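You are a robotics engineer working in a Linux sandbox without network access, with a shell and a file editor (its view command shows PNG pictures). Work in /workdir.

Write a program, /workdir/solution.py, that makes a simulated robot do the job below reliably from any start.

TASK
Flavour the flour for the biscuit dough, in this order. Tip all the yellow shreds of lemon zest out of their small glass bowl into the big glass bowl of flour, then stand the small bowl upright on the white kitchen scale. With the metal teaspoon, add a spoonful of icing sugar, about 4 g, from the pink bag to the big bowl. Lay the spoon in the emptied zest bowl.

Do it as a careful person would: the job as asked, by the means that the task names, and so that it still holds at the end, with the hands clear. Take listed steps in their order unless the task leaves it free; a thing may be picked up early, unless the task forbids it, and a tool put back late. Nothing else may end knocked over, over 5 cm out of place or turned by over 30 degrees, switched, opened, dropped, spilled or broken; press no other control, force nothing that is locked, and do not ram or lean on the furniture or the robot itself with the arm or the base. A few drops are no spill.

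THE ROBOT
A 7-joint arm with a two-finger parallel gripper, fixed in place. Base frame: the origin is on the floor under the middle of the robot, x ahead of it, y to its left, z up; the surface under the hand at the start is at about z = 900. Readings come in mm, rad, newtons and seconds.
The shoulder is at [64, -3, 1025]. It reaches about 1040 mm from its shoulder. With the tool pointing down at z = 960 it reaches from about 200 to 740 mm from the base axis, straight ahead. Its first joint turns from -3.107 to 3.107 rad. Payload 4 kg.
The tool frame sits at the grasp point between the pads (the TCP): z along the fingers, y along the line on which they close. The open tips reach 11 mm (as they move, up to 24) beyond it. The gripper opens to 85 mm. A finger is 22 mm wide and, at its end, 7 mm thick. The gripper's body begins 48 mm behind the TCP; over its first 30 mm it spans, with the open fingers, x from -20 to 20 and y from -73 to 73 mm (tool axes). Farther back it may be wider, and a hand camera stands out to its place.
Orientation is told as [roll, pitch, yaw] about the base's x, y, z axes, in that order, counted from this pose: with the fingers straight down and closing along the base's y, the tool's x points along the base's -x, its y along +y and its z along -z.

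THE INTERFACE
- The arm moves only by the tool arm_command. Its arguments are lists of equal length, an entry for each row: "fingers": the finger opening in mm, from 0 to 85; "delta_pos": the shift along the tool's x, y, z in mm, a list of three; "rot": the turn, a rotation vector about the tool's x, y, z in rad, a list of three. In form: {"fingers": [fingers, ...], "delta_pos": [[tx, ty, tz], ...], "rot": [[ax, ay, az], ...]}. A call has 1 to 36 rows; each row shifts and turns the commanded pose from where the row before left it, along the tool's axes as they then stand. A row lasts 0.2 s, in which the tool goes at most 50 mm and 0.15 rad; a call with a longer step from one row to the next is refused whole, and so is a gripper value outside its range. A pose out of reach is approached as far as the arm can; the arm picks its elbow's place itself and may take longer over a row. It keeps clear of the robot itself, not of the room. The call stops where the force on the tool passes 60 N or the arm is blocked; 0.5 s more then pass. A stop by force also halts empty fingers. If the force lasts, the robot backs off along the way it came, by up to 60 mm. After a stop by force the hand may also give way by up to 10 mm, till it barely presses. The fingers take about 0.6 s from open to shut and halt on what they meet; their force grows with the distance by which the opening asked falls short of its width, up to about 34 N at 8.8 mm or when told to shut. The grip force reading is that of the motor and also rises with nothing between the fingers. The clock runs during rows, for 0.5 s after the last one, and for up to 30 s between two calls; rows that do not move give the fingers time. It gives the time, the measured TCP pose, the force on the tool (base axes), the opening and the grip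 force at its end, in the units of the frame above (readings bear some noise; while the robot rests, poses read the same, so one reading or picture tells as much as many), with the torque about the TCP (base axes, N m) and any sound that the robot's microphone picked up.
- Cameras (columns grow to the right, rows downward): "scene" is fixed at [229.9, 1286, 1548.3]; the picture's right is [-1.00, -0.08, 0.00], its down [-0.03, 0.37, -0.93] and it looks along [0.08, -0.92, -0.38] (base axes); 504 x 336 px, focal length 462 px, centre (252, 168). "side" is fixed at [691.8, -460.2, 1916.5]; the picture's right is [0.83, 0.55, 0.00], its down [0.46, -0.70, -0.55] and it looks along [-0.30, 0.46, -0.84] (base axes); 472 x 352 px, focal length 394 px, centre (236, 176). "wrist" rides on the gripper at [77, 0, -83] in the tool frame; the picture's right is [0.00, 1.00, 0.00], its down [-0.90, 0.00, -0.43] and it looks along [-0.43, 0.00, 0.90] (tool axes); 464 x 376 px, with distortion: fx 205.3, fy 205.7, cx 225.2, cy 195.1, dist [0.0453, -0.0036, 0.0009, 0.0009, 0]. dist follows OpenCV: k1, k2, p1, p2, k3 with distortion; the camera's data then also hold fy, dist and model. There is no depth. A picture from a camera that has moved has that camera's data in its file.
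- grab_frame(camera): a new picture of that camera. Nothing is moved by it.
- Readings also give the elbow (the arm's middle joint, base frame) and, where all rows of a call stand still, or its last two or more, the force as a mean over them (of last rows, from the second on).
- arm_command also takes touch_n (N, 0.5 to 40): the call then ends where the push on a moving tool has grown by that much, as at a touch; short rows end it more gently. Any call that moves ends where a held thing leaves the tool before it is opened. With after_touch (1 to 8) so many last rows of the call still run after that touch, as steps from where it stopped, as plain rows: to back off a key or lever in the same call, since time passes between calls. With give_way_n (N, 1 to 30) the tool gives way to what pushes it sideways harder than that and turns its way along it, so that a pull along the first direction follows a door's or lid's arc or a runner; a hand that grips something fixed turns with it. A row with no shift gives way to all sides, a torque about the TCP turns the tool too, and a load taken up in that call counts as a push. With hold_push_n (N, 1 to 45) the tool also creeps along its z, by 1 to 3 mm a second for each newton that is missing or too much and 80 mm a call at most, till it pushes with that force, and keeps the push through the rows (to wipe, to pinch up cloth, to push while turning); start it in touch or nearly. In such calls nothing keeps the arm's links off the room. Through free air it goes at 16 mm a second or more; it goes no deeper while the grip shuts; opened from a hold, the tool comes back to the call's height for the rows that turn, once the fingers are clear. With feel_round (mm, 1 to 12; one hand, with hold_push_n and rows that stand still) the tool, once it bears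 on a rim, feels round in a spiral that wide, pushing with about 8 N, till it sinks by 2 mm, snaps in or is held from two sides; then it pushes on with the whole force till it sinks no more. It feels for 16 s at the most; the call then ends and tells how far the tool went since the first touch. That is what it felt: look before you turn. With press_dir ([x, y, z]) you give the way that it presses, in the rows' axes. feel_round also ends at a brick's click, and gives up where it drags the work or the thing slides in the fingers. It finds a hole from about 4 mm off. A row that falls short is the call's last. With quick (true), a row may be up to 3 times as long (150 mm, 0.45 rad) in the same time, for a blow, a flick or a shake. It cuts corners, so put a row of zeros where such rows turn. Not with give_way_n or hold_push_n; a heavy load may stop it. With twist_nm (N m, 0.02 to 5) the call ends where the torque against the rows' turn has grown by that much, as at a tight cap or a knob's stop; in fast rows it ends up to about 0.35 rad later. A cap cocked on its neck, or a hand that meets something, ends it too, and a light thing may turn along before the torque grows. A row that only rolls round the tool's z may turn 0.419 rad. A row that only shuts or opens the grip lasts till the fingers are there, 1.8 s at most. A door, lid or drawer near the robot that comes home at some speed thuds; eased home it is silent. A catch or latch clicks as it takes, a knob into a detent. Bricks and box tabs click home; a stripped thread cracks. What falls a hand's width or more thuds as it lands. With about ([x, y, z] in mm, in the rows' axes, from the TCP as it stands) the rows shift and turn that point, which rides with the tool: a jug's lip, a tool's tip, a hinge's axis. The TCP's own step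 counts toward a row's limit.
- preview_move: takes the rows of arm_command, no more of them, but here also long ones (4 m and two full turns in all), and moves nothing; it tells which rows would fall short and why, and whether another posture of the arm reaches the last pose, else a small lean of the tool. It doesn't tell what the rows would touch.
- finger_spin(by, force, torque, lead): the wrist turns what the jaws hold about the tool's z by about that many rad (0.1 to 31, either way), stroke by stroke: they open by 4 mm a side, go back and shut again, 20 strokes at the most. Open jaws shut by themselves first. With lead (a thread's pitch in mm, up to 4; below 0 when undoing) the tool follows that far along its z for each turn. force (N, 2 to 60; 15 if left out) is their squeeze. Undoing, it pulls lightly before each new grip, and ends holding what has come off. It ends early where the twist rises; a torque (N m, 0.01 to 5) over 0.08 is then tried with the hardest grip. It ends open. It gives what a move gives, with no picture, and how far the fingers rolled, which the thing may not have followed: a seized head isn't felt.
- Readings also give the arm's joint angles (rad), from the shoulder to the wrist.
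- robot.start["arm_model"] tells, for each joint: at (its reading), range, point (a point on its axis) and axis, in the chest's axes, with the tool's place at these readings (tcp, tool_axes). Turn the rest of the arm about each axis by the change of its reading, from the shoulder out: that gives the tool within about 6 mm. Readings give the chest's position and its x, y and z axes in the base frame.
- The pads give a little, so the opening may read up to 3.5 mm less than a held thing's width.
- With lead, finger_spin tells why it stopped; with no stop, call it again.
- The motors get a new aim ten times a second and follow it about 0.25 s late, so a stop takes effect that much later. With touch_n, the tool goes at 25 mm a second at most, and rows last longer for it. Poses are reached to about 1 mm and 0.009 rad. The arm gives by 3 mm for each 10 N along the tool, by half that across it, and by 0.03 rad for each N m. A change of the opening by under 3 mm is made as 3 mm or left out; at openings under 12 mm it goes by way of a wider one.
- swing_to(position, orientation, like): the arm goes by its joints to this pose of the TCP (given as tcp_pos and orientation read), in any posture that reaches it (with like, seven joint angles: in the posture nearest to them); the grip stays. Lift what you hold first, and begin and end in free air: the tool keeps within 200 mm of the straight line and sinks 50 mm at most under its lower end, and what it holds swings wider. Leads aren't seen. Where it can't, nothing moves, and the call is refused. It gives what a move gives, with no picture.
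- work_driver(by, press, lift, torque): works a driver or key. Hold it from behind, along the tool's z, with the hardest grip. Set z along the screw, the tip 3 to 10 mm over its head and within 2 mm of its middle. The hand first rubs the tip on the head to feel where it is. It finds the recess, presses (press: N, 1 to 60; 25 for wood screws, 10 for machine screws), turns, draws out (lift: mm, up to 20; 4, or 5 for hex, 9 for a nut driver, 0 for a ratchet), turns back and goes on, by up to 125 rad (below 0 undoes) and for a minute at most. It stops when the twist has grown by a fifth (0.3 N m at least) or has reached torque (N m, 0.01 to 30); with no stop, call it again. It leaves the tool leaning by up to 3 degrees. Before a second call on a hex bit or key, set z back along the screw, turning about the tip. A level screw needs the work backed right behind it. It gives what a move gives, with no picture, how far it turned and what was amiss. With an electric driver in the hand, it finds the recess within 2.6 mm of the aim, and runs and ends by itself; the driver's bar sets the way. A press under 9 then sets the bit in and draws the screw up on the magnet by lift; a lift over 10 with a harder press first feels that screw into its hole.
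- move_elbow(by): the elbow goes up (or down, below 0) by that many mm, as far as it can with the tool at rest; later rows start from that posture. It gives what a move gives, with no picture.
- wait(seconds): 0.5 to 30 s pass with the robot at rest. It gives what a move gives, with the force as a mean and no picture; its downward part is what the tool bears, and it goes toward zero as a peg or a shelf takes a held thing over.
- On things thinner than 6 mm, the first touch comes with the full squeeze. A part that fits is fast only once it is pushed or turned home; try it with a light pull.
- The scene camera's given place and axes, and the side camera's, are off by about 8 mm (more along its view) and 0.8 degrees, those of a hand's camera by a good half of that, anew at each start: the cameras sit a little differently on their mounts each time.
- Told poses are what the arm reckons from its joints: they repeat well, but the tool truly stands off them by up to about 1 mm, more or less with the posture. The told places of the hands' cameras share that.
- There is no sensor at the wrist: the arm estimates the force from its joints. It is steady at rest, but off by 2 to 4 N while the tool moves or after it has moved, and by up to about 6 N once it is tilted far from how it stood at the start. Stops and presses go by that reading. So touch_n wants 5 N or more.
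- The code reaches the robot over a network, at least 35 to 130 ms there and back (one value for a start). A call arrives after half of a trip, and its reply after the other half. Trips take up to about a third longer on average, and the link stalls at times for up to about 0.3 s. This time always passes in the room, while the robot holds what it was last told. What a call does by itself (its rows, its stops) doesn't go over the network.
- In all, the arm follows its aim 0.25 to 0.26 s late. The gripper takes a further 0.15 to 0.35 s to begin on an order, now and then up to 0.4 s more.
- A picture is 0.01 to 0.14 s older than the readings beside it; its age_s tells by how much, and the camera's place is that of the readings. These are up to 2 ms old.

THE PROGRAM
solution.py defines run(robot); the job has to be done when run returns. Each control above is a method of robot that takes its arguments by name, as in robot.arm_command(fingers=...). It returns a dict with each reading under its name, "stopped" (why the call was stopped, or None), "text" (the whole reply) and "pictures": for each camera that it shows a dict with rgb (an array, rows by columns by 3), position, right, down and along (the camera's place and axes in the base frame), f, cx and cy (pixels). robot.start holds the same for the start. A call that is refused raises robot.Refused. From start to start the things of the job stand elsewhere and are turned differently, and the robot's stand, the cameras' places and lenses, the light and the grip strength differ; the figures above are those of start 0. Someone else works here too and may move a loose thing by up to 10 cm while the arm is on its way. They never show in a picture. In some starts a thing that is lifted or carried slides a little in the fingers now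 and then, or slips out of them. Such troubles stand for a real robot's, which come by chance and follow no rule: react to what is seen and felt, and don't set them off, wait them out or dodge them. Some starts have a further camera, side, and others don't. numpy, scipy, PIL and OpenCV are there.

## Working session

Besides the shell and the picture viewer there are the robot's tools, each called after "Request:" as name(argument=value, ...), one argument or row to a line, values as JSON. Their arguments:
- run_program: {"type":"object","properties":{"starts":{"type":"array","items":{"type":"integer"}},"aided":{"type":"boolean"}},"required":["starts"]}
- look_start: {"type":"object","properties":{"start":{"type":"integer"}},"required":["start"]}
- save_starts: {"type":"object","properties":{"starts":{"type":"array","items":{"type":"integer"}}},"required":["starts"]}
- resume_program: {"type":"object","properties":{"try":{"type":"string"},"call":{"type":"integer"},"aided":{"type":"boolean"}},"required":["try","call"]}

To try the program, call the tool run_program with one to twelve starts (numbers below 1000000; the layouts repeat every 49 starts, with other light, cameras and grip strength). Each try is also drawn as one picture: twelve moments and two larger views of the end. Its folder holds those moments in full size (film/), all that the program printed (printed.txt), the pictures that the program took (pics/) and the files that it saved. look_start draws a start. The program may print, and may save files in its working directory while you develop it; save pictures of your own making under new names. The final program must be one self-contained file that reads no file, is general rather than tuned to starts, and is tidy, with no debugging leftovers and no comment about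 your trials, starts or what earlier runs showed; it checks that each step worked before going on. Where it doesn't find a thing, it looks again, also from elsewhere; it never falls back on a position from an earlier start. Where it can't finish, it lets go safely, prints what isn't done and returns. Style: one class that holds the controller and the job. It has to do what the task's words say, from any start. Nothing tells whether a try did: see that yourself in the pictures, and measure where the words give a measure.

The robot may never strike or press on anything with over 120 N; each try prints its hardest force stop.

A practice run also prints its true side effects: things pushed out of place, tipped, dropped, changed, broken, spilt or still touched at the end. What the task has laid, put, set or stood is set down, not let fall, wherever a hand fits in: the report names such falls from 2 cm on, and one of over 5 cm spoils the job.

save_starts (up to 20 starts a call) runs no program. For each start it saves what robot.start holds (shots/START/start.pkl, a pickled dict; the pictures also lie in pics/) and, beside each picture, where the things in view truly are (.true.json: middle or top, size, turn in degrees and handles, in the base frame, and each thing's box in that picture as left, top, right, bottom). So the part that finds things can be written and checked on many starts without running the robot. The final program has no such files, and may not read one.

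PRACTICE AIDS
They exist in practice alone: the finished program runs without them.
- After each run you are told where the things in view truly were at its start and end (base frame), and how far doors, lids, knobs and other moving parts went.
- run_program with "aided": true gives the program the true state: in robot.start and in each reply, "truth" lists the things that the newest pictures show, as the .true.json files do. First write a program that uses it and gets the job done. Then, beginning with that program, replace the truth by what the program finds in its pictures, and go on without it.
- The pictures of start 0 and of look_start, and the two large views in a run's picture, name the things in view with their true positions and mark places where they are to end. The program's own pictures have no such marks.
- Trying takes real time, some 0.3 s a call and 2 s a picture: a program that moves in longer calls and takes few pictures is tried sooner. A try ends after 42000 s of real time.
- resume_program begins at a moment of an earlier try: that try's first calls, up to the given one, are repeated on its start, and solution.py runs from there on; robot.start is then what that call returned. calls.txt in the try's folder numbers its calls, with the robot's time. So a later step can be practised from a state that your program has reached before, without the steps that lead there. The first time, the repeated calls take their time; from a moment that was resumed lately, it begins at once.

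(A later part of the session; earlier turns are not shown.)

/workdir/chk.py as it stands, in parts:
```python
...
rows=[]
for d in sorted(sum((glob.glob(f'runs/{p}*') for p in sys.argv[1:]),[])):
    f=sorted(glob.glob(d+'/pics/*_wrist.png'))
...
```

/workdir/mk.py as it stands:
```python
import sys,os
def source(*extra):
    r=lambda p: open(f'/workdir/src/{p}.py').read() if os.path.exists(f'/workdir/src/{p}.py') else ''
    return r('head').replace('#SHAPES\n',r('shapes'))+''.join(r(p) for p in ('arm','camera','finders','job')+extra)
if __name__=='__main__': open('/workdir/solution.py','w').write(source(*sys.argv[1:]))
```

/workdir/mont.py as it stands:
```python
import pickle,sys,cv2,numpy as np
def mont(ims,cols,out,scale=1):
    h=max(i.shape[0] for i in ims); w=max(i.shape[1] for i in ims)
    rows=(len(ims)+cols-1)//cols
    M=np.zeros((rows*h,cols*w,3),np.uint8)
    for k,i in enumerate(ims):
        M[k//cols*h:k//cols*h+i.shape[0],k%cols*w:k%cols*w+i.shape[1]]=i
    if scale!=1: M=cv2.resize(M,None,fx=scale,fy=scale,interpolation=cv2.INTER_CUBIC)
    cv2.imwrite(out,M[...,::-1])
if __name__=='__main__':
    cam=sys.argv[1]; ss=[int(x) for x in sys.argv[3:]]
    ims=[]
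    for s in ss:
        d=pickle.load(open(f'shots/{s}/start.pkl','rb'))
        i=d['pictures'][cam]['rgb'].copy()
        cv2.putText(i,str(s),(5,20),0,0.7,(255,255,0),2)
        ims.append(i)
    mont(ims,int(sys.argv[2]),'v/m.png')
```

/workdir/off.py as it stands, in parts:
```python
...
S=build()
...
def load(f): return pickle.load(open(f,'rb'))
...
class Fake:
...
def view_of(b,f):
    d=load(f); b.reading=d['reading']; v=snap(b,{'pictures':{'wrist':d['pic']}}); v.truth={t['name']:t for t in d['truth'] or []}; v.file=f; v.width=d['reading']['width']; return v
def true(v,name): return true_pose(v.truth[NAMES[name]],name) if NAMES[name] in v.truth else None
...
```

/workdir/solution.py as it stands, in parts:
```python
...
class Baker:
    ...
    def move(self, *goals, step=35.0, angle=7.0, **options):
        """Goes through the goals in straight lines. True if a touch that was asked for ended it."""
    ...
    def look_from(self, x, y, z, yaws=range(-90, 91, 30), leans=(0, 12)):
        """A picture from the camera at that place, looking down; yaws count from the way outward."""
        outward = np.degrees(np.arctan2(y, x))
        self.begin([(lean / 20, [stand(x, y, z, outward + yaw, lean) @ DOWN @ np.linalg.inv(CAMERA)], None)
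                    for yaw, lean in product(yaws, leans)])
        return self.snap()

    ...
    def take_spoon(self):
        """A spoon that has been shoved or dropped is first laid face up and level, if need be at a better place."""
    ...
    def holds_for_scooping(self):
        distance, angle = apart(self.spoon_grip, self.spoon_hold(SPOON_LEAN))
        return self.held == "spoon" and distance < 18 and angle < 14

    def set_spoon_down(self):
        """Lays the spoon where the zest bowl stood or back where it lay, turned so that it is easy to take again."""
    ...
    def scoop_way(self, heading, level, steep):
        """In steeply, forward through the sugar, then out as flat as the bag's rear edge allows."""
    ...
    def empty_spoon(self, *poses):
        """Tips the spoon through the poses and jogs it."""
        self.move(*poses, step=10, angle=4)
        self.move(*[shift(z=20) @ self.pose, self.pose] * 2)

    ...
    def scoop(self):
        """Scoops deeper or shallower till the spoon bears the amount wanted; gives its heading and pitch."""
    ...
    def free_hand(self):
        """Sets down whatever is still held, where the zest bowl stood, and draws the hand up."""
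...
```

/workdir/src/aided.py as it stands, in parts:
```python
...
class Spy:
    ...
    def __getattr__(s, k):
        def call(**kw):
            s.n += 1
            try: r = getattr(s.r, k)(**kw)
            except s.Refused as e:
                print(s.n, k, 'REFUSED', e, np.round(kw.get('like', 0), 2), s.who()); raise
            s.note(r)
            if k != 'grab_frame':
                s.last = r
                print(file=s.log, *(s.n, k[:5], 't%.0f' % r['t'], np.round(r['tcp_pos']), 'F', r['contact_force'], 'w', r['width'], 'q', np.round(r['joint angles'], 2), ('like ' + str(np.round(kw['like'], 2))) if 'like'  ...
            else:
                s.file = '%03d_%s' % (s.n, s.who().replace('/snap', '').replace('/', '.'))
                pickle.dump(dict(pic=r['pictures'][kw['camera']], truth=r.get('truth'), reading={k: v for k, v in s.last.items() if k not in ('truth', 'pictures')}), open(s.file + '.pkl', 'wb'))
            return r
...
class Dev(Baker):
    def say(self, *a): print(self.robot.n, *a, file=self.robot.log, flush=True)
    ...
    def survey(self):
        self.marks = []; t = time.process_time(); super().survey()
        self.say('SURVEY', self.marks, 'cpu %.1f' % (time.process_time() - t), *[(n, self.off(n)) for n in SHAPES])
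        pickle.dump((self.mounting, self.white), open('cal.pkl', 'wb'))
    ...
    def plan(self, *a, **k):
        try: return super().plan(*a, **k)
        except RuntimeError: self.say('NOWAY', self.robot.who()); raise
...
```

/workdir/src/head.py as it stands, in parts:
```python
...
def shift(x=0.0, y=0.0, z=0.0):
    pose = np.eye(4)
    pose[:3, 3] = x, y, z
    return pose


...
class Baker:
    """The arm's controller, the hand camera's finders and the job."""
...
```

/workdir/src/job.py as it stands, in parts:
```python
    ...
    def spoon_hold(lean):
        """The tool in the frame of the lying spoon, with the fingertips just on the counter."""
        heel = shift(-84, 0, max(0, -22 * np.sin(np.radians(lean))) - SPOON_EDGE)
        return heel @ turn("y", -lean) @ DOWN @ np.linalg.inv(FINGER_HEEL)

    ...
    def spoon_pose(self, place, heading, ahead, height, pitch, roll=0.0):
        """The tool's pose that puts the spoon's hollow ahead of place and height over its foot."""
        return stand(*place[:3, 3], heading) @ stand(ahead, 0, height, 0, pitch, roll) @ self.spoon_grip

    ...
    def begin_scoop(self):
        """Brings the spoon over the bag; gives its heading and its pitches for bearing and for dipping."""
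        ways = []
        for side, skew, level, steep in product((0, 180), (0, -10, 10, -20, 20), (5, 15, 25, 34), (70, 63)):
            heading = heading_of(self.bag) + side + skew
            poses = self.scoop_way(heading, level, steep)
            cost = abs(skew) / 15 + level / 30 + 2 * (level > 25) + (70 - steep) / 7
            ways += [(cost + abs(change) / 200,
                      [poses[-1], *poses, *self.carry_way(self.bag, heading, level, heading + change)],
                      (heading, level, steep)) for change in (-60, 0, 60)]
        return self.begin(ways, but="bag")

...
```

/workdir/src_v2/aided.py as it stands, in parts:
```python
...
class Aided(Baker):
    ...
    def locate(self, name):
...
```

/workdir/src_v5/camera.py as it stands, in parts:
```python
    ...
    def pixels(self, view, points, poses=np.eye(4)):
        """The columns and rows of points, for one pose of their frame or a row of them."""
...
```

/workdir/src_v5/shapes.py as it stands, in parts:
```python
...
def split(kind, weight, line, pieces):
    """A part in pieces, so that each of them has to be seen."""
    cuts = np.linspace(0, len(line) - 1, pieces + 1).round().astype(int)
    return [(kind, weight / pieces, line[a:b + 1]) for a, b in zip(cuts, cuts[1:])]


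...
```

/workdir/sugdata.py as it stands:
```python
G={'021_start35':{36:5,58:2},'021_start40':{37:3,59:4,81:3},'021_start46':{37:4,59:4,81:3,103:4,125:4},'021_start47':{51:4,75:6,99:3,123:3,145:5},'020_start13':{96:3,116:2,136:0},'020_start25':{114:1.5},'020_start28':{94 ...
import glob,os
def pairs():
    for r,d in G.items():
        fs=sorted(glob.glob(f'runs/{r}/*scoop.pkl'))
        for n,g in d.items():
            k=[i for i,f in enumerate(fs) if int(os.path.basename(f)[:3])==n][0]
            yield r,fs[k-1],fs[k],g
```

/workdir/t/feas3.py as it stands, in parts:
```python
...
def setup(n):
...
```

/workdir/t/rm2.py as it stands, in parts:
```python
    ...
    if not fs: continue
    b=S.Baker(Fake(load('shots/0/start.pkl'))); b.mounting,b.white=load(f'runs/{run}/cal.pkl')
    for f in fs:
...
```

```bash
cd /workdir && cat t/su.py; echo ------; cat t/su2.py; echo -----; for r in runs/027*; do echo $r; cat $r/printed.txt | tr '\n' ';' | cut -c1-400; echo; done; python - <<'E'
import pickle
d=pickle.load(open('/workdir/t/su.pkl','rb')); print(type(d),len(d)); x=d[0]; print([getattr(y,'shape',y) for y in x] if isinstance(x,(list,tuple)) else x)
E
```

```text
import sys; sys.path.insert(0,'.')
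from off import *
from sugdata import pairs
np.set_printoptions(suppress=True,linewidth=200)
H=S.HOLLOW
D=S.trace([*H,H[0]],2.5)
th=S.shape(*(("edge",1,p) for p in np.array_split(D,6)),("edge",0.5,S.both_sides(S.HANDLE[:3])))
X,Y=np.meshgrid(np.arange(30,-24,-0.5),np.arange(-19,19.1,0.5),indexing='ij')
def gauge(b,v):
    base=v.tool@np.linalg.inv(b.spoon_hold(15))@S.shift(-73)
    return b.match([v],th,base,(30,2,2,2,20,0),6000,S.shift(73))
def rect(b,v,p):
    u,w=b.pixels(v,np.c_[X.ravel(),Y.ravel(),0*X.ravel()],p)
    return cv2.remap(v.rgb,u.reshape(X.shape),w.reshape(X.shape),cv2.INTER_LINEAR)
out=[];ims=[]
for r,e,l,g in sorted(pairs(),key=lambda x:x[3]):
    b=baker(r); ve,vl=view_of(b,e),view_of(b,l)
    (pe,me),(pl,ml)=gauge(b,ve),gauge(b,vl)
    ge,gl=np.linalg.inv(ve.tool)@pe,np.linalg.inv(vl.tool)@pl
    print(r,g,'%.2f %.2f'%(me,ml),six(np.linalg.inv(ge)@gl).round(1),ve.width,vl.width)
    same=abs(ve.width-vl.width)<0.25
    E,L=rect(b,ve,pe),rect(b,vl,vl.tool@ge if same else pl)
    out.append((r,g,E,L,b.white))
pickle.dump(out,open('t/su.pkl','wb'))
------
import sys; sys.path.insert(0,'.')
from off import *
out=load('t/su.pkl')
X,Y=np.meshgrid(np.arange(30,-24,-0.5),np.arange(-19,19.1,0.5),indexing='ij')
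H=S.HOLLOW[:9]
half=np.interp(X,H[:,0],H[:,1],0,0)
inside=np.abs(Y)<half-0.5
ims=[];R=[]
for r,g,E,L,white in out:
    e,l=(E/white).min(-1),(L/white).min(-1)
    metal=np.median(e[inside])
    glare=cv2.dilate(np.uint8(e>1.35*metal),np.ones((5,5),np.uint8))>0
    use=inside&~glare
    level=np.percentile(l[use],88)
    thr=max((level+metal)/2,1.3*metal)
    m=l>thr
    f=(m&use).sum(1)/np.maximum(use.sum(1),1)
    w=inside.sum(1)
    a1=(f*w).sum()/w.sum()
    sure=m&~(glare&(np.abs(l-e)<0.1*0))&~glare
    sure=cv2.morphologyEx(np.uint8(sure&(np.abs(Y)<half+2)),cv2.MORPH_OPEN,np.ones((4,4),np.uint8))
    pts=cv2.findNonZero(sure)
    hull=np.zeros_like(sure)
    if pts is not None: cv2.fillConvexPoly(hull,cv2.convexHull(pts),1)
    a2=(hull.astype(bool)&inside).sum()/inside.sum()
    F=np.maximum.accumulate(np.clip(cv2.blur(f[:,None],(1,5))[:,0]*1.6-0.25,0,1)[::-1])[::-1]
    a3=(F*w).sum()/w.sum()
    R.append((g,a1,a2,a3)); print(r,g,'metal %.2f level %.2f'%(metal,level),np.round([a1,a2,a3],2))
    im=np.uint8(L).copy(); o=im.copy(); o[m&use]=(255,0,0); o[glare&inside]=(0,0,255); o[(hull>0)&~m&~glare]=(255,200,0)
    ims.append(cv2.resize(np.hstack([im,o]),None,fx=1.6,fy=1.6))
R=np.array(R)
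for k in (1,2,3):
    c=np.polyfit(R[1:,k],R[1:,0],1); print(k,c.round(2),(np.polyval(c,R[1:,k])-R[1:,0]).std().round(2))
mont(ims,7,'v/m.png')
-----
runs/027_start14
32 swing_to REFUSED it found no way there; nothing moved [-0.81  0.49  0.18  0.76 -0.17  1.62 -2.71] extra/scoop/begin/swing;SCOOP 41 3.1 80.0;48 swing_to REFUSED it found no way there; nothing moved [ 0.61  0.14  0.13  1.34  0.25  1.23 -0.67] extra/lcd/look_from/begin/swing;53 swing_to REFUSED it found no way there; nothing moved [-0.8   0.5   0.18  0.75 -0.17  1.63 -2.71] extra/scoop/begin/swing

runs/027_start16
SCOOP 39 4.7 80.0;the arm has no way to do that;SCOOP 90 0.0 79.5848;the arm has no way to do that;the arm has no way to do that;the spoon has slid too far in the fingers;SCOOP 202 4.6 71.0848;the arm has no way to do that;the spoon sits askew in the fingers;SCOOP 308 4.9 70.39696;the arm has no way to do that;SCOOP 359 0.0 70.39264;the arm has no way to do that;SCOOP 410 3.9 61.89264;the arm has 

runs/027_start17
SCOOP 40 1.6 80.0;47 swing_to REFUSED it found no way there; nothing moved [ 0.48  0.2  -0.15  1.27  0.33  1.26 -0.73] extra/lcd/look_from/begin/swing;SCOOP 59 3.5 73.39472;66 swing_to REFUSED it found no way there; nothing moved [ 0.48  0.2  -0.15  1.27  0.33  1.26 -0.73] extra/lcd/look_from/begin/swing;SCOOP 78 3.2 70.39904000000001;the arm has no way to do that;SCOOP 138 3.2 66.85040000000001;1

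runs/027_start18
SCOOP 39 3.8 80.0;46 swing_to REFUSED it found no way there; nothing moved [ 0.47  0.2  -0.16  1.27  0.34  1.26 -0.74] extra/lcd/look_from/begin/swing;51 swing_to REFUSED it found no way there; nothing moved [-1.32  0.6  -1.32  0.93  0.76  1.71  2.74] extra/scoop/begin/swing;SCOOP 59 4.6 77.6648;the arm has no way to do that;SCOOP 111 2.3 77.01152;the arm has no way to do that;SCOOP 172 4.1 71.765

runs/027_start20
the arm has no way to do that;Traceback (most recent call last):;  File "solution.py", line 1024, in work;    if not self.holds_for_scooping(): self.set_spoon_down(); self.take_spoon();                                      ~~~~~~~~~~~~~~~~~~~^^;  File "solution.py", line 781, in set_spoon_down;    self.spoon = self.begin(ways);                 ~~~~~~~~~~^^^^^^;  File "solution.py", line 362, in be

runs/027_start21
SCOOP 75 3.2 80.0;the arm has no way to do that;SCOOP 127 3.7 76.4168;134 swing_to REFUSED it found no way there; nothing moved [ 0.61  0.26 -0.07  1.19  0.31  1.27 -0.71] extra/lcd/look_from/begin/swing;the spoon has slid too far in the fingers;SCOOP 209 1.9 73.98176;the arm has no way to do that;stopped in row 4: the held thing left the tool; the commanded pose is now the measured one;SCOOP 306 

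<class 'list'> 20
['020_start13', 0, (108, 77, 3), (108, 77, 3), (3,)]
```

```bash
cd /workdir && export OMP_NUM_THREADS=1 OPENBLAS_NUM_THREADS=1 && python - <<'E'
s=open('src/job.py').read()
s=s.replace("(5, 15, 25, 34), (70, 63))","(5, 15, 25), (70, 63))").replace(" + 2 * (level > 25)","")
open('src/job.py','w').write(s)
E
cat > t/feas5.py <<'E'
import sys; sys.path.insert(0,'/workdir/t')
from feas3 import *
from multiprocessing import Pool
from itertools import product
def one(n):
    try: b=setup(n)
    except Exception: return None
    b.bowl=None; out=[]
    def begin(ways,but=None):
        poses,ch,j=b.plan(ways,True,but); b.pose=poses[0]; b.reading=dict(b.reading); b.reading['joint angles']=j; return ch
    b.begin=begin; h0,level,steep=b.begin_scoop(); pan=S.shift(*b.scale[:2,3],885); ways=[]
    for change, lv, (p, r) in product(range(-180, 181, 20), (15, 25), ((72, 0), (50, 65), (50, -65), (35, 85), (35, -85))):
        h = h0 + change
        mid = S.shift(*(b.bag[:3, 3] + pan[:3, 3]) / 2)
        ways.append((abs(change) / 200 + lv / 30 + abs(r) / 30, [b.spoon_pose(mid, (h0 + h) / 2, 0, 185, lv), b.spoon_pose(pan, h, 0, 140, lv),
             b.spoon_pose(pan, h, 0, 90, 30), b.spoon_pose(pan, h, 0, 70, 35), b.spoon_pose(pan, h, 0, 70, p, r)], (change,lv,p,r)))
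    ok=0
    try: best=b.plan(ways,swing=False)[1]
    except RuntimeError: best=None
    # can the spoon be taken directly?
    try: b.held=None; g=b.spoon@b.spoon_hold(15); b.plan([(0,[S.shift(z=45)@g,g],0)],True); direct=True
    except Exception: direct=False
    return n,b.scale[0,3],round(h0)%360,level,steep,best,direct
if __name__=='__main__':
    for r in Pool(2).map(one,range(49)):
        if r: print(*r)
E
python t/feas5.py
```

```text
0 653.0 84 15 70 (20, 15, 72, 0) True
1 703.0 152 25 70 (140, 15, 50, 65) True
2 703.0 86 5 70 None True
3 653.0 100 5 70 (0, 15, 72, 0) True
4 753.0 136 25 70 None True
5 703.0 98 15 70 (-20, 15, 50, -65) True
6 703.0 210 15 70 (80, 15, 35, 85) True
7 753.0 146 25 70 None False
8 753.0 83 25 63 None True
9 653.0 99 5 70 (0, 15, 72, 0) True
10 653.0 150 15 70 (80, 25, 72, 0) True
11 703.0 156 25 70 (140, 15, 35, 85) True
12 703.0 90 25 63 (-20, 15, 50, -65) True
13 653.0 230 5 70 (0, 25, 72, 0) True
14 703.0 150 25 70 (140, 15, 50, 65) True
15 653.0 166 15 70 (100, 15, 72, 0) True
16 753.0 212 15 70 None True
17 703.0 82 15 63 (0, 15, 50, -65) True
18 703.0 142 25 70 (160, 15, 35, 85) True
19 653.0 184 5 70 (80, 25, 72, 0) True
20 703.0 197 15 70 (100, 15, 35, 85) False
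21 703.0 165 5 70 None False
22 703.0 188 5 70 None True
23 703.0 195 15 70 (100, 15, 50, 65) False
24 703.0 75 5 70 None True
25 653.0 71 5 70 (40, 15, 72, 0) False
26 653.0 118 15 70 (0, 15, 72, 0) True
27 753.0 105 15 70 None True
28 653.0 188 15 70 (80, 15, 72, 0) True
29 703.0 122 25 70 (-40, 15, 50, -65) True
30 703.0 89 5 70 None True
31 703.0 159 15 70 (140, 15, 35, 85) True
32 753.0 72 25 70 None True
33 703.0 191 15 70 (100, 15, 50, 65) True
34 653.0 187 5 70 (80, 15, 72, 0) True
35 653.0 158 15 70 (60, 25, 72, 0) True
36 753.0 67 15 70 None True
37 653.0 85 5 70 (20, 15, 72, 0) True
38 653.0 89 5 70 (20, 15, 72, 0) True
39 653.0 85 15 70 (20, 15, 72, 0) True
40 653.0 221 5 70 (0, 25, 72, 0) True
41 703.0 178 5 70 (120, 15, 35, 85) True
42 703.0 79 15 63 (0, 15, 50, -65) True
43 703.0 194 25 70 (100, 15, 50, 65) True
44 703.0 30 5 70 (60, 15, 50, -65) True
45 703.0 224 5 70 (80, 15, 50, 65) False
46 653.0 198 15 70 (60, 25, 72, 0) True
47 653.0 134 15 63 (20, 25, 72, 0) True
48 703.0 211 15 70 None False
```

```bash
cd /workdir && cat > src/x_weigh.py <<'E'
SUGAR_WANTED = (-1, 99)
class Weigher(Dev):
    def weigh(self, a, b):
        self.g = super().weigh(a, b); return self.g
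    def extra(self):
        self.setbacks = 30
        try: heading, level = self.scoop()
        finally: self.setbacks = 0
        k = self.robot.n
        ways = []
        for change, lv, (p, r) in product(range(-180, 181, 20), (15, 25), ((72, 0), (50, 65), (50, -65), (35, 85), (35, -85))):
            h = heading + change
            mid = shift(*(self.bag[:3, 3] + self.pan[:3, 3]) / 2)
            ways.append((abs(change) / 200 + lv / 30 + abs(r) / 30, [self.spoon_pose(mid, (heading + h) / 2, 0, 185, lv), self.spoon_pose(self.pan, h, 0, 140, lv),
                 self.spoon_pose(self.pan, h, 0, 90, 30), self.spoon_pose(self.pan, h, 0, 70, 35), self.spoon_pose(self.pan, h, 0, 70, p, r)], None))
        try: poses = self.plan(ways, swing=False)[0]
        except RuntimeError:
            p = self.scoop_way(heading, level, 70); self.empty_spoon(*p[-2:-7:-1], p[1]); self.move(p[0], p[-1]); return 0
        self.move(*poses[:2], step=14, angle=3)
        self.empty_spoon(*poses[2:])
        self.move(*poses[-2:0:-1])
        self.say('SAMPLE', k, round(self.g, 1), round(self.dip), level)
        self.dip = np.clip(self.dip + np.clip(2 * (self.g - self.random.uniform(3, 5.5)), -6, 6) - 1.2, 58, 105)
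        self.lcd(); return 1
    def lcd(self):
        x, y = self.scale[:2, 3]
        self.look_from(x - 130, y + 110, 1270, yaws=(-25,), leans=(0,))
    def work(self):
        self.survey(); self.spare_place = (self.spoon @ shift(-47))[:2, 3]; self.pan = shift(*self.scale[:2, 3], 885)
        n = 0
        for _ in range(14):
            try:
                if n == 9: break
                if not self.held:
                    self.locate('bag'); self.take_spoon()
                    if not self.holds_for_scooping(): self.set_spoon_down(); self.take_spoon()
                n += self.extra()
            except RuntimeError as e:
                self.say('SETBACK', e)
                try: self.free_hand()
                except RuntimeError: pass
        print(n, 'samples')
def run(robot):
    Weigher(Spy(robot)).work()
E
sed -i "s/print(s.n, k, 'REFUSED', e, np.round(kw.get('like', 0), 2), s.who()); raise/print(s.n, k, 'REFUSED', s.who(), file=s.log); raise/" src/aided.py; python mk.py aided x_weigh && python -c "import ast;ast.parse(open('solution.py').read())"
```

```text
(no output)
```

Request:
run_program(
  starts=[4900,4903,4909,4913,4926,4937,4938,4939,4940,4947,4912,4929],
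  aided=true,
)

```text
start 4900: the program ran to its end; ended at 671 s after 233 calls; force stops 0; side effects: spilled 36 ml or g; teaspoon is still touched; something was spilt; picture: runs/042_start4900/film.png
truly, at the start (base frame, mm): zest bowl middle [390.0, 130.0, 933.0], turned -90.0 degrees; glass mixing bowl middle [480.0, -130.0, 959.0], turned -90.0 degrees; kitchen scale pan top [653.0, 106.0, 918.0], turned -87.0 degrees; teaspoon middle [278.0, 414.0, 907.0], turned -70.0 degrees; bag of icing sugar middle [327.0, -351.0, 969.0], turned -96.0 degrees; kitchen scale tare button middle [552.0, 46.0, 919.0], slid to -0.0 (shut 0.0, open 2.0)
truly, at the end (base frame, mm): zest bowl middle [390.0, 130.0, 933.0], turned -90.0 degrees; glass mixing bowl middle [480.0, -130.0, 959.0], turned -90.0 degrees; kitchen scale pan top [653.0, 106.0, 918.0], turned -87.0 degrees; teaspoon middle [523.0, 219.0, 1150.0], turned -4.0 degrees; bag of icing sugar middle [327.0, -351.0, 969.0], turned -96.0 degrees; kitchen scale tare button middle [552.0, 46.0, 919.0], slid to -0.0 (shut 0.0, open 2.0); kitchen scale middle [635.0, 105.0, 909.0], turned -87.0 degrees; pastry brush middle [650.0, 310.0, 906.0], turned -2.0 degrees; biscuit dough middle [600.0, 450.0, 912.0]; ring biscuit middle [798.0, 390.0, 909.0], turned -5.0 degrees; icing bowl middle [855.0, 195.0, 927.0], turned -90.0 degrees
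truly, parts that move: kitchen scale tare button slides from 0 (shut) to 2 (open) mm: -0 at the start, -0 to -0 on the way, -0 at the end; top baking unit drawer slides from 0 (shut) to 475 (open) mm: 0 at the start, 0 to 0 on the way, 0 at the end; right baking cupboard door turns from 0 (shut) to 108 (open) degrees: 0 at the start, 0 to 0 on the way, 0 at the end; cooker front left knob turns from 180 (shut) to 0 (open) degrees: 180 at the start, 180 to 180 on the way, 180 at the end
9 samples

start 4903: the program ran to its end; ended at 578 s after 196 calls; force stops 0; side effects: spilled 33 ml or g; teaspoon is still touched; something was spilt; picture: runs/042_start4903/film.png
truly, at the start (base frame, mm): zest bowl middle [361.0, 156.0, 933.0], turned -58.0 degrees; glass mixing bowl middle [363.0, -105.0, 959.0], turned -177.0 degrees; kitchen scale pan top [653.0, 106.0, 918.0], turned -87.0 degrees; teaspoon middle [380.0, 417.0, 907.0], turned -110.0 degrees; bag of icing sugar middle [336.0, -311.0, 969.0], turned -80.0 degrees
truly, at the end (base frame, mm): zest bowl middle [361.0, 156.0, 933.0], turned -58.0 degrees; glass mixing bowl middle [363.0, -105.0, 959.0], turned -177.0 degrees; kitchen scale pan top [653.0, 106.0, 918.0], turned -87.0 degrees; teaspoon middle [524.0, 216.0, 1150.0], turned -3.0 degrees; bag of icing sugar middle [336.0, -310.0, 969.0], turned -80.0 degrees; kitchen scale tare button middle [552.0, 45.0, 919.0], slid to -0.0 (shut 0.0, open 2.0); kitchen scale middle [635.0, 105.0, 909.0], turned -87.0 degrees; pastry brush middle [650.0, 310.0, 906.0], turned -2.0 degrees; biscuit dough middle [600.0, 450.0, 912.0]; ring biscuit middle [798.0, 390.0, 909.0], turned -5.0 degrees; icing bowl middle [855.0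, 195.0, 927.0], turned -90.0 degrees
truly, parts that move: kitchen scale tare button slides from 0 (shut) to 2 (open) mm: -0 at the start, -0 to -0 on the way, -0 at the end; cooker front left knob turns from 180 (shut) to 0 (open) degrees: 180 at the start, 180 to 180 on the way, 180 at the end
9 samples

start 4909: the program ran to its end; ended at 593 s after 200 calls; force stops 0; side effects: spilled 35 ml or g; teaspoon is still touched; something was spilt; picture: runs/042_start4909/film.png
truly, at the start (base frame, mm): zest bowl middle [335.0, 331.0, 933.0], turned 5.0 degrees; glass mixing bowl middle [480.0, -130.0, 959.0], turned -90.0 degrees; kitchen scale pan top [653.0, 106.0, 918.0], turned -87.0 degrees; teaspoon middle [308.0, 505.0, 907.0], turned -139.0 degrees; bag of icing sugar middle [287.0, -325.0, 969.0], turned -71.0 degrees; kitchen scale tare button middle [552.0, 45.0, 919.0], slid to -0.0 (shut 0.0, open 2.0); kitchen scale middle [635.0, 105.0, 909.0], turned -87.0 degrees
truly, at the end (base frame, mm): zest bowl middle [335.0, 331.0, 933.0], turned 5.0 degrees; glass mixing bowl middle [480.0, -130.0, 959.0], turned -90.0 degrees; kitchen scale pan top [653.0, 106.0, 918.0], turned -87.0 degrees; teaspoon middle [522.0, 219.0, 1151.0], turned -3.0 degrees; bag of icing sugar middle [287.0, -325.0, 969.0], turned -71.0 degrees; kitchen scale tare button middle [552.0, 45.0, 919.0], slid to -0.0 (shut 0.0, open 2.0); kitchen scale middle [635.0, 105.0, 909.0], turned -87.0 degrees; pastry brush middle [650.0, 310.0, 906.0], turned -2.0 degrees; biscuit dough middle [600.0, 450.0, 912.0]; ring biscuit middle [798.0, 390.0, 909.0], turned -5.0 degrees; icing bowl middle [855.0, 195.0, 927.0], turned -90.0 degrees
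truly, parts that move: kitchen scale tare button slides from 0 (shut) to 2 (open) mm: -0 at the start, -0 to -0 on the way, -0 at the end; top baking unit drawer slides from 0 (shut) to 475 (open) mm: 0 at the start, 0 to 0 on the way, 0 at the end; cooker front left knob turns from 180 (shut) to 0 (open) degrees: 180 at the start, 180 to 180 on the way, 180 at the end
9 samples

start 4913: the program ran to its end; ended at 1007 s after 447 calls; force stops 0; side effects: spilled 25 ml or g; something was spilt; picture: runs/042_start4913/film.png
truly, at the start (base frame, mm): zest bowl middle [399.0, 180.0, 933.0], turned -137.0 degrees; glass mixing bowl middle [480.0, -130.0, 959.0], turned -90.0 degrees; kitchen scale pan top [653.0, 106.0, 918.0], turned -87.0 degrees; teaspoon middle [456.0, 368.0, 907.0], turned 116.0 degrees; bag of icing sugar middle [404.0, -341.0, 969.0], turned -130.0 degrees; kitchen scale tare button middle [552.0, 45.0, 919.0], slid to -0.0 (shut 0.0, open 2.0)
truly, at the end (base frame, mm): zest bowl middle [399.0, 180.0, 933.0], turned -137.0 degrees; glass mixing bowl middle [480.0, -130.0, 959.0], turned -90.0 degrees; kitchen scale pan top [653.0, 106.0, 918.0], turned -87.0 degrees; teaspoon middle [446.0, 386.0, 907.0], turned -45.0 degrees; bag of icing sugar middle [403.0, -343.0, 969.0], turned -130.0 degrees; biscuit dough middle [600.0, 450.0, 912.0]; pastry brush middle [650.0, 310.0, 906.0], turned -2.0 degrees; rolling pin middle [725.0, 585.0, 928.0], turned 0.0 degrees; kitchen scale middle [635.0, 105.0, 909.0], turned -87.0 degrees; ring biscuit middle [798.0, 390.0, 909.0], turned -5.0 degrees; kitchen scale tare button middle [552.0, 45.0, 919.0], slid to -0.0 (shut 0.0, open 2.0); ring biscuit middle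 [798.0, 439.0, 909.0], turned -22.0 degrees; unbaked ring biscuit middle [595.0, 740.0, 906.0], turned -67.0 degrees
truly, parts that move: kitchen scale tare button slides from 0 (shut) to 2 (open) mm: -0 at the start, -0 to -0 on the way, -0 at the end; cooker front left knob turns from 180 (shut) to 0 (open) degrees: 180 at the start, 180 to 180 on the way, 180 at the end
8 samples

start 4926: the program ran to its end; ended at 1139 s after 513 calls; force stops 0; side effects: spilled 25 ml or g; teaspoon is still touched; something was spilt; picture: runs/042_start4926/film.png
truly, at the start (base frame, mm): zest bowl middle [322.0, 157.0, 933.0], turned -92.0 degrees; glass mixing bowl middle [480.0, -130.0, 959.0], turned -90.0 degrees; kitchen scale pan top [653.0, 106.0, 918.0], turned -87.0 degrees; teaspoon middle [384.0, 365.0, 907.0], turned -101.0 degrees; bag of icing sugar middle [416.0, -335.0, 969.0], turned 118.0 degrees; kitchen scale tare button middle [552.0, 45.0, 919.0], slid to -0.0 (shut 0.0, open 2.0)
truly, at the end (base frame, mm): zest bowl middle [322.0, 157.0, 933.0], turned -92.0 degrees; glass mixing bowl middle [480.0, -130.0, 959.0], turned -90.0 degrees; kitchen scale pan top [653.0, 106.0, 918.0], turned -87.0 degrees; teaspoon middle [515.0, 219.0, 1147.0], turned -3.0 degrees; bag of icing sugar middle [416.0, -335.0, 969.0], turned 118.0 degrees; kitchen scale tare button middle [552.0, 45.0, 919.0], slid to -0.0 (shut 0.0, open 2.0); kitchen scale middle [635.0, 105.0, 909.0], turned -87.0 degrees; pastry brush middle [650.0, 310.0, 906.0], turned -2.0 degrees; biscuit dough middle [600.0, 450.0, 912.0]; ring biscuit middle [798.0, 390.0, 909.0], turned -5.0 degrees; icing bowl middle [855.0, 195.0, 927.0], turned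 -90.0 degrees
truly, parts that move: kitchen scale tare button slides from 0 (shut) to 2 (open) mm: -0 at the start, -0 to -0 on the way, -0 at the end; top baking unit drawer slides from 0 (shut) to 475 (open) mm: 0 at the start, 0 to 0 on the way, 0 at the end; right baking cupboard door turns from 0 (shut) to 108 (open) degrees: 0 at the start, 0 to 0 on the way, 0 at the end; cooker front left knob turns from 180 (shut) to 0 (open) degrees: 180 at the start, 180 to 180 on the way, 180 at the end
8 samples

start 4937: the program ran to its end; ended at 968 s after 399 calls; force stops 0; side effects: spilled 29 ml or g; teaspoon is still touched; something was spilt; picture: runs/042_start4937/film.png
truly, at the start (base frame, mm): zest bowl middle [390.0, 80.0, 933.0], turned -90.0 degrees; glass mixing bowl middle [480.0, -180.0, 959.0], turned -90.0 degrees; kitchen scale pan top [653.0, 56.0, 918.0], turned -87.0 degrees; teaspoon middle [347.0, 369.0, 907.0], turned 94.0 degrees; bag of icing sugar middle [293.0, -279.0, 969.0], turned 85.0 degrees
truly, at the end (base frame, mm): zest bowl middle [390.0, 80.0, 933.0], turned -90.0 degrees; glass mixing bowl middle [480.0, -180.0, 959.0], turned -90.0 degrees; kitchen scale pan top [653.0, 56.0, 918.0], turned -87.0 degrees; teaspoon middle [524.0, 167.0, 1149.0], turned -7.0 degrees; bag of icing sugar middle [293.0, -277.0, 969.0], turned 85.0 degrees; kitchen scale tare button middle [552.0, -4.0, 919.0], slid to -0.0 (shut 0.0, open 2.0); kitchen scale middle [635.0, 55.0, 909.0], turned -87.0 degrees; pastry brush middle [650.0, 260.0, 906.0], turned -2.0 degrees; biscuit dough middle [600.0, 400.0, 912.0]; ring biscuit middle [798.0, 340.0, 909.0], turned -5.0 degrees; icing bowl middle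 [855.0, 145.0, 927.0], turned -90.0 degrees
truly, parts that move: kitchen scale tare button slides from 0 (shut) to 2 (open) mm: -0 at the start, -0 to -0 on the way, -0 at the end; top baking unit drawer slides from 0 (shut) to 475 (open) mm: 0 at the start, 0 to 0 on the way, 0 at the end; right baking cupboard door turns from 0 (shut) to 108 (open) degrees: 0 at the start, 0 to 0 on the way, 0 at the end
9 samples

start 4938: the program ran to its end; ended at 576 s after 196 calls; force stops 0; side effects: spilled 30 ml or g; teaspoon is still touched; something was spilt; picture: runs/042_start4938/film.png
truly, at the start (base frame, mm): zest bowl middle [361.0, 95.0, 933.0], turned 91.0 degrees; glass mixing bowl middle [480.0, -130.0, 959.0], turned -90.0 degrees; kitchen scale pan top [653.0, 106.0, 918.0], turned -87.0 degrees; teaspoon middle [388.0, 427.0, 907.0], turned -160.0 degrees; bag of icing sugar middle [283.0, -178.0, 969.0], turned 109.0 degrees
truly, at the end (base frame, mm): zest bowl middle [361.0, 95.0, 933.0], turned 91.0 degrees; glass mixing bowl middle [480.0, -130.0, 959.0], turned -90.0 degrees; kitchen scale pan top [653.0, 106.0, 918.0], turned -87.0 degrees; teaspoon middle [522.0, 217.0, 1151.0], turned -3.0 degrees; bag of icing sugar middle [283.0, -178.0, 969.0], turned 109.0 degrees; kitchen scale tare button middle [552.0, 45.0, 919.0], slid to -0.0 (shut 0.0, open 2.0); kitchen scale middle [635.0, 105.0, 909.0], turned -87.0 degrees; pastry brush middle [650.0, 310.0, 906.0], turned -2.0 degrees; biscuit dough middle [600.0, 450.0, 912.0]; ring biscuit middle [798.0, 390.0, 909.0], turned -5.0 degrees; icing bowl middle [855.0, 195.0, 927.0], turned -90.0 degrees
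truly, parts that move: kitchen scale tare button slides from 0 (shut) to 2 (open) mm: -0 at the start, -0 to -0 on the way, -0 at the end; top baking unit drawer slides from 0 (shut) to 475 (open) mm: 0 at the start, 0 to 0 on the way, 0 at the end
9 samples

start 4939: the program ran to its end; ended at 587 s after 201 calls; force stops 0; side effects: spilled 33 ml or g; teaspoon is still touched; something was spilt; picture: runs/042_start4939/film.png
truly, at the start (base frame, mm): zest bowl middle [390.0, 80.0, 933.0], turned -90.0 degrees; glass mixing bowl middle [480.0, -180.0, 959.0], turned -90.0 degrees; kitchen scale pan top [653.0, 56.0, 918.0], turned -87.0 degrees; teaspoon middle [482.0, 349.0, 907.0], turned -75.0 degrees; bag of icing sugar middle [335.0, -379.0, 969.0], turned -95.0 degrees; kitchen scale tare button middle [552.0, -5.0, 919.0], slid to -0.0 (shut 0.0, open 2.0)
truly, at the end (base frame, mm): zest bowl middle [390.0, 80.0, 933.0], turned -90.0 degrees; glass mixing bowl middle [480.0, -180.0, 959.0], turned -90.0 degrees; kitchen scale pan top [653.0, 56.0, 918.0], turned -87.0 degrees; teaspoon middle [525.0, 166.0, 1151.0], turned -8.0 degrees; bag of icing sugar middle [335.0, -379.0, 969.0], turned -95.0 degrees; kitchen scale tare button middle [552.0, -5.0, 919.0], slid to -0.0 (shut 0.0, open 2.0); kitchen scale middle [635.0, 55.0, 909.0], turned -87.0 degrees; pastry brush middle [650.0, 260.0, 906.0], turned -2.0 degrees; biscuit dough middle [600.0, 400.0, 912.0]; ring biscuit middle [798.0, 340.0, 909.0], turned -5.0 degrees; icing bowl middle [855.0, 145.0, 927.0], turned -90.0 degrees
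truly, parts that move: kitchen scale tare button slides from 0 (shut) to 2 (open) mm: -0 at the start, -0 to -0 on the way, -0 at the end; top baking unit drawer slides from 0 (shut) to 475 (open) mm: 0 at the start, 0 to 0 on the way, 0 at the end; cooker front left knob turns from 180 (shut) to 0 (open) degrees: 180 at the start, 180 to 180 on the way, 180 at the end
9 samples

start 4940: the program ran to its end; ended at 1174 s after 579 calls; force stops 0; side effects: teaspoon on the floor; spilled 6 ml or g; teaspoon was dropped, not set down; something was spilt; picture: runs/042_start4940/film.png
truly, at the start (base frame, mm): zest bowl middle [383.0, 160.0, 933.0], turned 147.0 degrees; glass mixing bowl middle [480.0, -130.0, 959.0], turned -90.0 degrees; kitchen scale pan top [653.0, 106.0, 918.0], turned -87.0 degrees; teaspoon middle [316.0, 456.0, 907.0], turned -80.0 degrees; bag of icing sugar middle [321.0, -336.0, 969.0], turned -140.0 degrees; kitchen scale tare button middle [552.0, 45.0, 919.0], slid to -0.0 (shut 0.0, open 2.0)
truly, at the end (base frame, mm): zest bowl middle [383.0, 160.0, 933.0], turned 147.0 degrees; glass mixing bowl middle [480.0, -130.0, 959.0], turned -90.0 degrees; kitchen scale pan top [653.0, 106.0, 918.0], turned -87.0 degrees; teaspoon middle [-20.0, 590.0, 8.0], turned 94.0 degrees; bag of icing sugar middle [320.0, -337.0, 969.0], turned -140.0 degrees; kitchen scale middle [635.0, 105.0, 909.0], turned -87.0 degrees; pastry brush middle [650.0, 310.0, 906.0], turned -2.0 degrees; kitchen scale tare button middle [552.0, 45.0, 919.0], slid to -0.0 (shut 0.0, open 2.0); icing bowl middle [855.0, 195.0, 927.0], turned -90.0 degrees; filling bowl middle [850.0, 50.0, 927.0], turned -90.0 degrees; ring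 biscuit middle [798.0, 390.0, 909.0], turned -5.0 degrees; biscuit dough middle [600.0, 450.0, 912.0]; round biscuit middle [840.0, 366.0, 909.0], turned -90.0 degrees; ring biscuit middle [798.0, 439.0, 909.0], turned -22.0 degrees; biscuit plate middle [840.0, 415.0, 912.0], turned -90.0 degrees; round biscuit middle [882.0, 390.0, 909.0], turned -74.0 degrees
truly, parts that move: kitchen scale tare button slides from 0 (shut) to 2 (open) mm: -0 at the start, -0 to -0 on the way, -0 at the end; left baking cupboard door turns from 0 (shut) to 108 (open) degrees: 0 at the start, 0 to 0 on the way, 0 at the end; top baking unit drawer slides from 0 (shut) to 475 (open) mm: 0 at the start, 0 to 0 on the way, 0 at the end; cooker front left knob turns from 180 (shut) to 0 (open) degrees: 180 at the start, 180 to 180 on the way, 180 at the end
2 samples

start 4947: the program ran to its end; ended at 570 s after 202 calls; force stops 0; side effects: spilled 31 ml or g; teaspoon is still touched; something was spilt; picture: runs/042_start4947/film.png
truly, at the start (base frame, mm): zest bowl middle [397.0, 164.0, 933.0], turned 81.0 degrees; glass mixing bowl middle [480.0, -80.0, 959.0], turned -90.0 degrees; kitchen scale pan top [653.0, 156.0, 918.0], turned -87.0 degrees; teaspoon middle [306.0, 412.0, 907.0], turned -127.0 degrees; bag of icing sugar middle [344.0, -295.0, 969.0], turned -46.0 degrees; kitchen scale tare button middle [552.0, 95.0, 919.0], slid to -0.0 (shut 0.0, open 2.0)
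truly, at the end (base frame, mm): zest bowl middle [397.0, 164.0, 933.0], turned 81.0 degrees; glass mixing bowl middle [480.0, -80.0, 959.0], turned -90.0 degrees; kitchen scale pan top [653.0, 156.0, 918.0], turned -87.0 degrees; teaspoon middle [524.0, 265.0, 1151.0], turned 0.0 degrees; bag of icing sugar middle [344.0, -295.0, 969.0], turned -46.0 degrees; kitchen scale tare button middle [552.0, 95.0, 919.0], slid to -0.0 (shut 0.0, open 2.0); kitchen scale middle [635.0, 155.0, 909.0], turned -87.0 degrees; pastry brush middle [650.0, 360.0, 906.0], turned -2.0 degrees; biscuit dough middle [600.0, 500.0, 912.0]; ring biscuit middle [798.0, 440.0, 909.0], turned -5.0 degrees; icing bowl middle [855.0, 245.0, 927.0], turned -90.0 degrees
truly, parts that move: kitchen scale tare button slides from 0 (shut) to 2 (open) mm: -0 at the start, -0 to -0 on the way, -0 at the end; top baking unit drawer slides from 0 (shut) to 475 (open) mm: 0 at the start, 0 to 0 on the way, 0 at the end; right baking cupboard door turns from 0 (shut) to 108 (open) degrees: 0 at the start, 0 to 0 on the way, 0 at the end; cooker front left knob turns from 180 (shut) to 0 (open) degrees: 180 at the start, 180 to 180 on the way, 180 at the end
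9 samples

start 4912: the program ran to its end; ended at 638 s after 258 calls; force stops 0; side effects: spilled 27 ml or g; teaspoon is still touched; something was spilt; picture: runs/042_start4912/film.png
truly, at the start (base frame, mm): zest bowl middle [440.0, 80.0, 933.0], turned -90.0 degrees; glass mixing bowl middle [530.0, -180.0, 959.0], turned -90.0 degrees; kitchen scale pan top [703.0, 56.0, 918.0], turned -87.0 degrees; teaspoon middle [401.0, 391.0, 907.0], turned 86.0 degrees; bag of icing sugar middle [470.0, -410.0, 969.0], turned -90.0 degrees
truly, at the end (base frame, mm): zest bowl middle [440.0, 80.0, 933.0], turned -90.0 degrees; glass mixing bowl middle [530.0, -180.0, 959.0], turned -90.0 degrees; kitchen scale pan top [703.0, 56.0, 918.0], turned -87.0 degrees; teaspoon middle [575.0, 169.0, 1151.0], turned -9.0 degrees; bag of icing sugar middle [470.0, -410.0, 969.0], turned -90.0 degrees; kitchen scale tare button middle [602.0, -5.0, 919.0], slid to -0.0 (shut 0.0, open 2.0); kitchen scale middle [685.0, 55.0, 909.0], turned -87.0 degrees; pastry brush middle [700.0, 260.0, 906.0], turned -2.0 degrees; biscuit dough middle [650.0, 400.0, 912.0]; ring biscuit middle [848.0, 340.0, 909.0], turned -5.0 degrees; icing bowl middle [905.0, 145.0, 927.0], turned -90.0 degrees
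truly, parts that move: kitchen scale tare button slides from 0 (shut) to 2 (open) mm: -0 at the start, -0 to -0 on the way, -0 at the end; top baking unit drawer slides from 0 (shut) to 475 (open) mm: 0 at the start, 0 to 0 on the way, 0 at the end; right baking cupboard door turns from 0 (shut) to 108 (open) degrees: 0 at the start, 0 to 0 on the way, 0 at the end; cooker front left knob turns from 180 (shut) to 0 (open) degrees: 180 at the start, 180 to 180 on the way, 180 at the end; cooker back left knob turns from 180 (shut) to 0 (open) degrees: 180 at the start, 180 to 180 on the way, 180 at the end
9 samples

start 4929: the program ran to its end; ended at 1009 s after 452 calls; force stops 0; side effects: spilled 11 ml or g; teaspoon is still touched; something was spilt; picture: runs/042_start4929/film.png
truly, at the start (base frame, mm): zest bowl middle [440.0, 130.0, 933.0], turned -90.0 degrees; glass mixing bowl middle [530.0, -130.0, 959.0], turned -90.0 degrees; kitchen scale pan top [703.0, 106.0, 918.0], turned -87.0 degrees; teaspoon middle [445.0, 382.0, 907.0], turned -134.0 degrees; bag of icing sugar middle [478.0, -339.0, 969.0], turned 122.0 degrees
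truly, at the end (base frame, mm): zest bowl middle [440.0, 130.0, 933.0], turned -90.0 degrees; glass mixing bowl middle [530.0, -130.0, 959.0], turned -90.0 degrees; kitchen scale pan top [703.0, 106.0, 918.0], turned -87.0 degrees; teaspoon middle [544.0, 220.0, 1142.0], turned -4.0 degrees; bag of icing sugar middle [478.0, -339.0, 969.0], turned 122.0 degrees; kitchen scale tare button middle [602.0, 45.0, 919.0], slid to -0.0 (shut 0.0, open 2.0); kitchen scale middle [685.0, 105.0, 909.0], turned -87.0 degrees; pastry brush middle [700.0, 310.0, 906.0], turned -2.0 degrees; biscuit dough middle [650.0, 450.0, 912.0]; ring biscuit middle [848.0, 390.0, 909.0], turned -5.0 degrees; icing bowl middle [905.0, 195.0, 927.0], turned -90.0 degrees
truly, parts that move: kitchen scale tare button slides from 0 (shut) to 2 (open) mm: -0 at the start, -0 to -0 on the way, -0 at the end; top baking unit drawer slides from 0 (shut) to 475 (open) mm: 0 at the start, 0 to 0 on the way, 0 at the end; right baking cupboard door turns from 0 (shut) to 108 (open) degrees: 0 at the start, 0 to 0 on the way, 0 at the end; cooker front left knob turns from 180 (shut) to 0 (open) degrees: 180 at the start, 180 to 180 on the way, 180 at the end
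4 samples
```

```bash
cd /workdir && export OMP_NUM_THREADS=1 OPENBLAS_NUM_THREADS=1 && for r in runs/042_*; do echo "== $r: $(grep SAMPLE $r/log.txt | awk '{printf "%s:%s@%s/%s ",$3,$4,$5,$6}')"; grep SETBACK $r/log.txt | cut -c1-70; done
cat > lcd.py <<'E'
from off import *
import re
ims=[]
for d in sorted(sum((glob.glob(f'runs/{p}*') for p in sys.argv[1:]),[])):
    b=S.Baker(Fake(load('shots/0/start.pkl'))); b.mounting,b.white=load(f'{d}/cal.pkl'); row=[]
    for f in sorted(glob.glob(f'{d}/*lcd*.pkl'))[:9]:
        v=view_of(b,f); X,Y=np.meshgrid(np.arange(-30,30,0.5),np.arange(-88,-116,-0.5))
        u,w=b.pixels(v,np.c_[X.ravel(),Y.ravel(),0*X.ravel()],true(v,'scale'))
        i=np.uint8(cv2.remap(v.rgb,u.reshape(X.shape),w.reshape(X.shape),cv2.INTER_CUBIC).clip(0,255))
        cv2.putText(i,d[14:]+' '+f.split('/')[2][:3],(2,10),0,0.35,(255,0,0),1); row.append(i)
    ims+=row+[np.zeros((56,120,3),np.uint8)]*(9-len(row))
mont(ims,9,'v/m.png',1)
E
python lcd.py 042_
```

```text
== runs/042_start4900: 72:3.4@77/15 91:2.5@74/5 110:3.6@68/5 129:3.9@64/15 148:3.3@61/15 167:3.6@58/5 186:2.9@58/5 205:2.8@58/5 224:2.3@58/15 
22 SETBACK the spoon has moved
== runs/042_start4903: 39:4.8@77/15 57:2.1@77/5 75:2.9@73/5 93:0.9@70/15 111:2.5@62/5 129:4.7@58/5 151:3.5@58/5 169:1.9@58/5 187:1.8@58/5 
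== runs/042_start4909: 39:5.2@77/5 58:3.2@77/5 77:2.8@76/5 96:2.2@72/5 115:3.6@66/5 134:2.6@64/5 153:3.6@59/5 172:4.4@58/5 191:4.0@58/5 
== runs/042_start4912: 84:2.5@77/25 103:2.8@73/25 122:4.2@70/25 141:2.5@67/25 160:2.5@64/25 179:2.0@59/25 198:2.0@58/25 225:2.2@58/25 249:2.5@58/25 
29 SETBACK the arm has no way to do that
== runs/042_start4913: 137:3.6@77/5 155:2.0@75/15 173:2.7@68/5 242:3.9@65/15 261:3.0@65/15 388:3.5@60/5 406:3.7@58/5 425:4.0@58/5 
31 SETBACK stopped in row 4: the held thing left the tool; the command
78 SETBACK stopped in row 5: the held thing left the tool; the command
186 SETBACK the spoon has slid too far in the fingers
274 SETBACK the spoon has slid too far in the fingers
321 SETBACK stopped in row 4: the held thing left the tool; the comman
438 SETBACK the spoon has slid too far in the fingers
== runs/042_start4926: 43:3.7@77/25 62:2.2@76/15 79:2.8@69/25 160:2.8@67/25 228:3.4@65/15 250:2.6@63/25 319:3.6@58/25 505:2.7@58/15 
91 SETBACK the spoon has slid too far in the fingers
172 SETBACK the spoon has slid too far in the fingers
263 SETBACK the spoon has slid too far in the fingers
339 SETBACK the spoon has slid too far in the fingers
399 SETBACK the spoon has slid too far in the fingers
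446 SETBACK stopped in row 4: the held thing left the tool; the comman
== runs/042_start4929: 130:3.9@77/25 286:2.0@76/25 404:3.3@69/25 444:1.8@68/25 
31 SETBACK stopped in row 6: the held thing left the tool; the command
168 SETBACK the spoon has slid too far in the fingers
176 SETBACK the spoon sits askew in the fingers
228 SETBACK stopped in row 4: the held thing left the tool; the comman
324 SETBACK the spoon has slid too far in the fingers
== runs/042_start4937: 40:3.7@77/5 58:2.2@74/5 77:2.5@71/5 95:3.0@67/5 172:2.5@62/5 191:2.1@58/5 214:3.4@58/15 292:1.4@58/5 390:2.4@58/15 
109 SETBACK the spoon has slid too far in the fingers
116 SETBACK the spoon sits askew in the fingers
227 SETBACK the spoon has slid too far in the fingers
236 SETBACK the spoon sits askew in the fingers
305 SETBACK the spoon has slid too far in the fingers
== runs/042_start4938: 49:3.8@77/15 67:2.6@76/5 84:3.8@70/5 101:3.6@68/5 118:1.4@66/15 135:3.2@59/5 152:1.5@58/5 169:2.5@58/5 188:2.4@58/5 
== runs/042_start4939: 39:4.4@77/25 58:2.1@76/15 77:3.1@72/15 96:3.1@69/5 115:3.9@64/15 133:4.2@63/15 151:3.7@61/15 174:4.0@59/15 192:3.3@58/5 
== runs/042_start4940: 245:4.0@77/5 325:2.2@76/15 
30 SETBACK stopped in row 8: the held thing left the tool; the command
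78 SETBACK stopped in row 5: the held thing left the tool; the command
187 SETBACK stopped in row 8: the held thing left the tool; the comman
268 SETBACK the spoon has slid too far in the fingers
338 SETBACK the spoon has slid too far in the fingers
369 SETBACK stopped in row 8: the held thing left the tool; the comman
411 SETBACK the fingers did not get down beside the spoon
444 SETBACK the fingers did not get down beside the spoon
477 SETBACK the fingers did not get down beside the spoon
510 SETBACK the fingers did not get down beside the spoon
543 SETBACK the fingers did not get down beside the spoon
576 SETBACK the fingers did not get down beside the spoon
== runs/042_start4947: 39:3.9@77/25 58:2.0@75/25 78:3.7@71/15 97:2.8@69/15 116:1.4@64/15 135:4.1@58/5 154:2.8@58/15 173:1.3@58/15 193:2.9@58/5 
```

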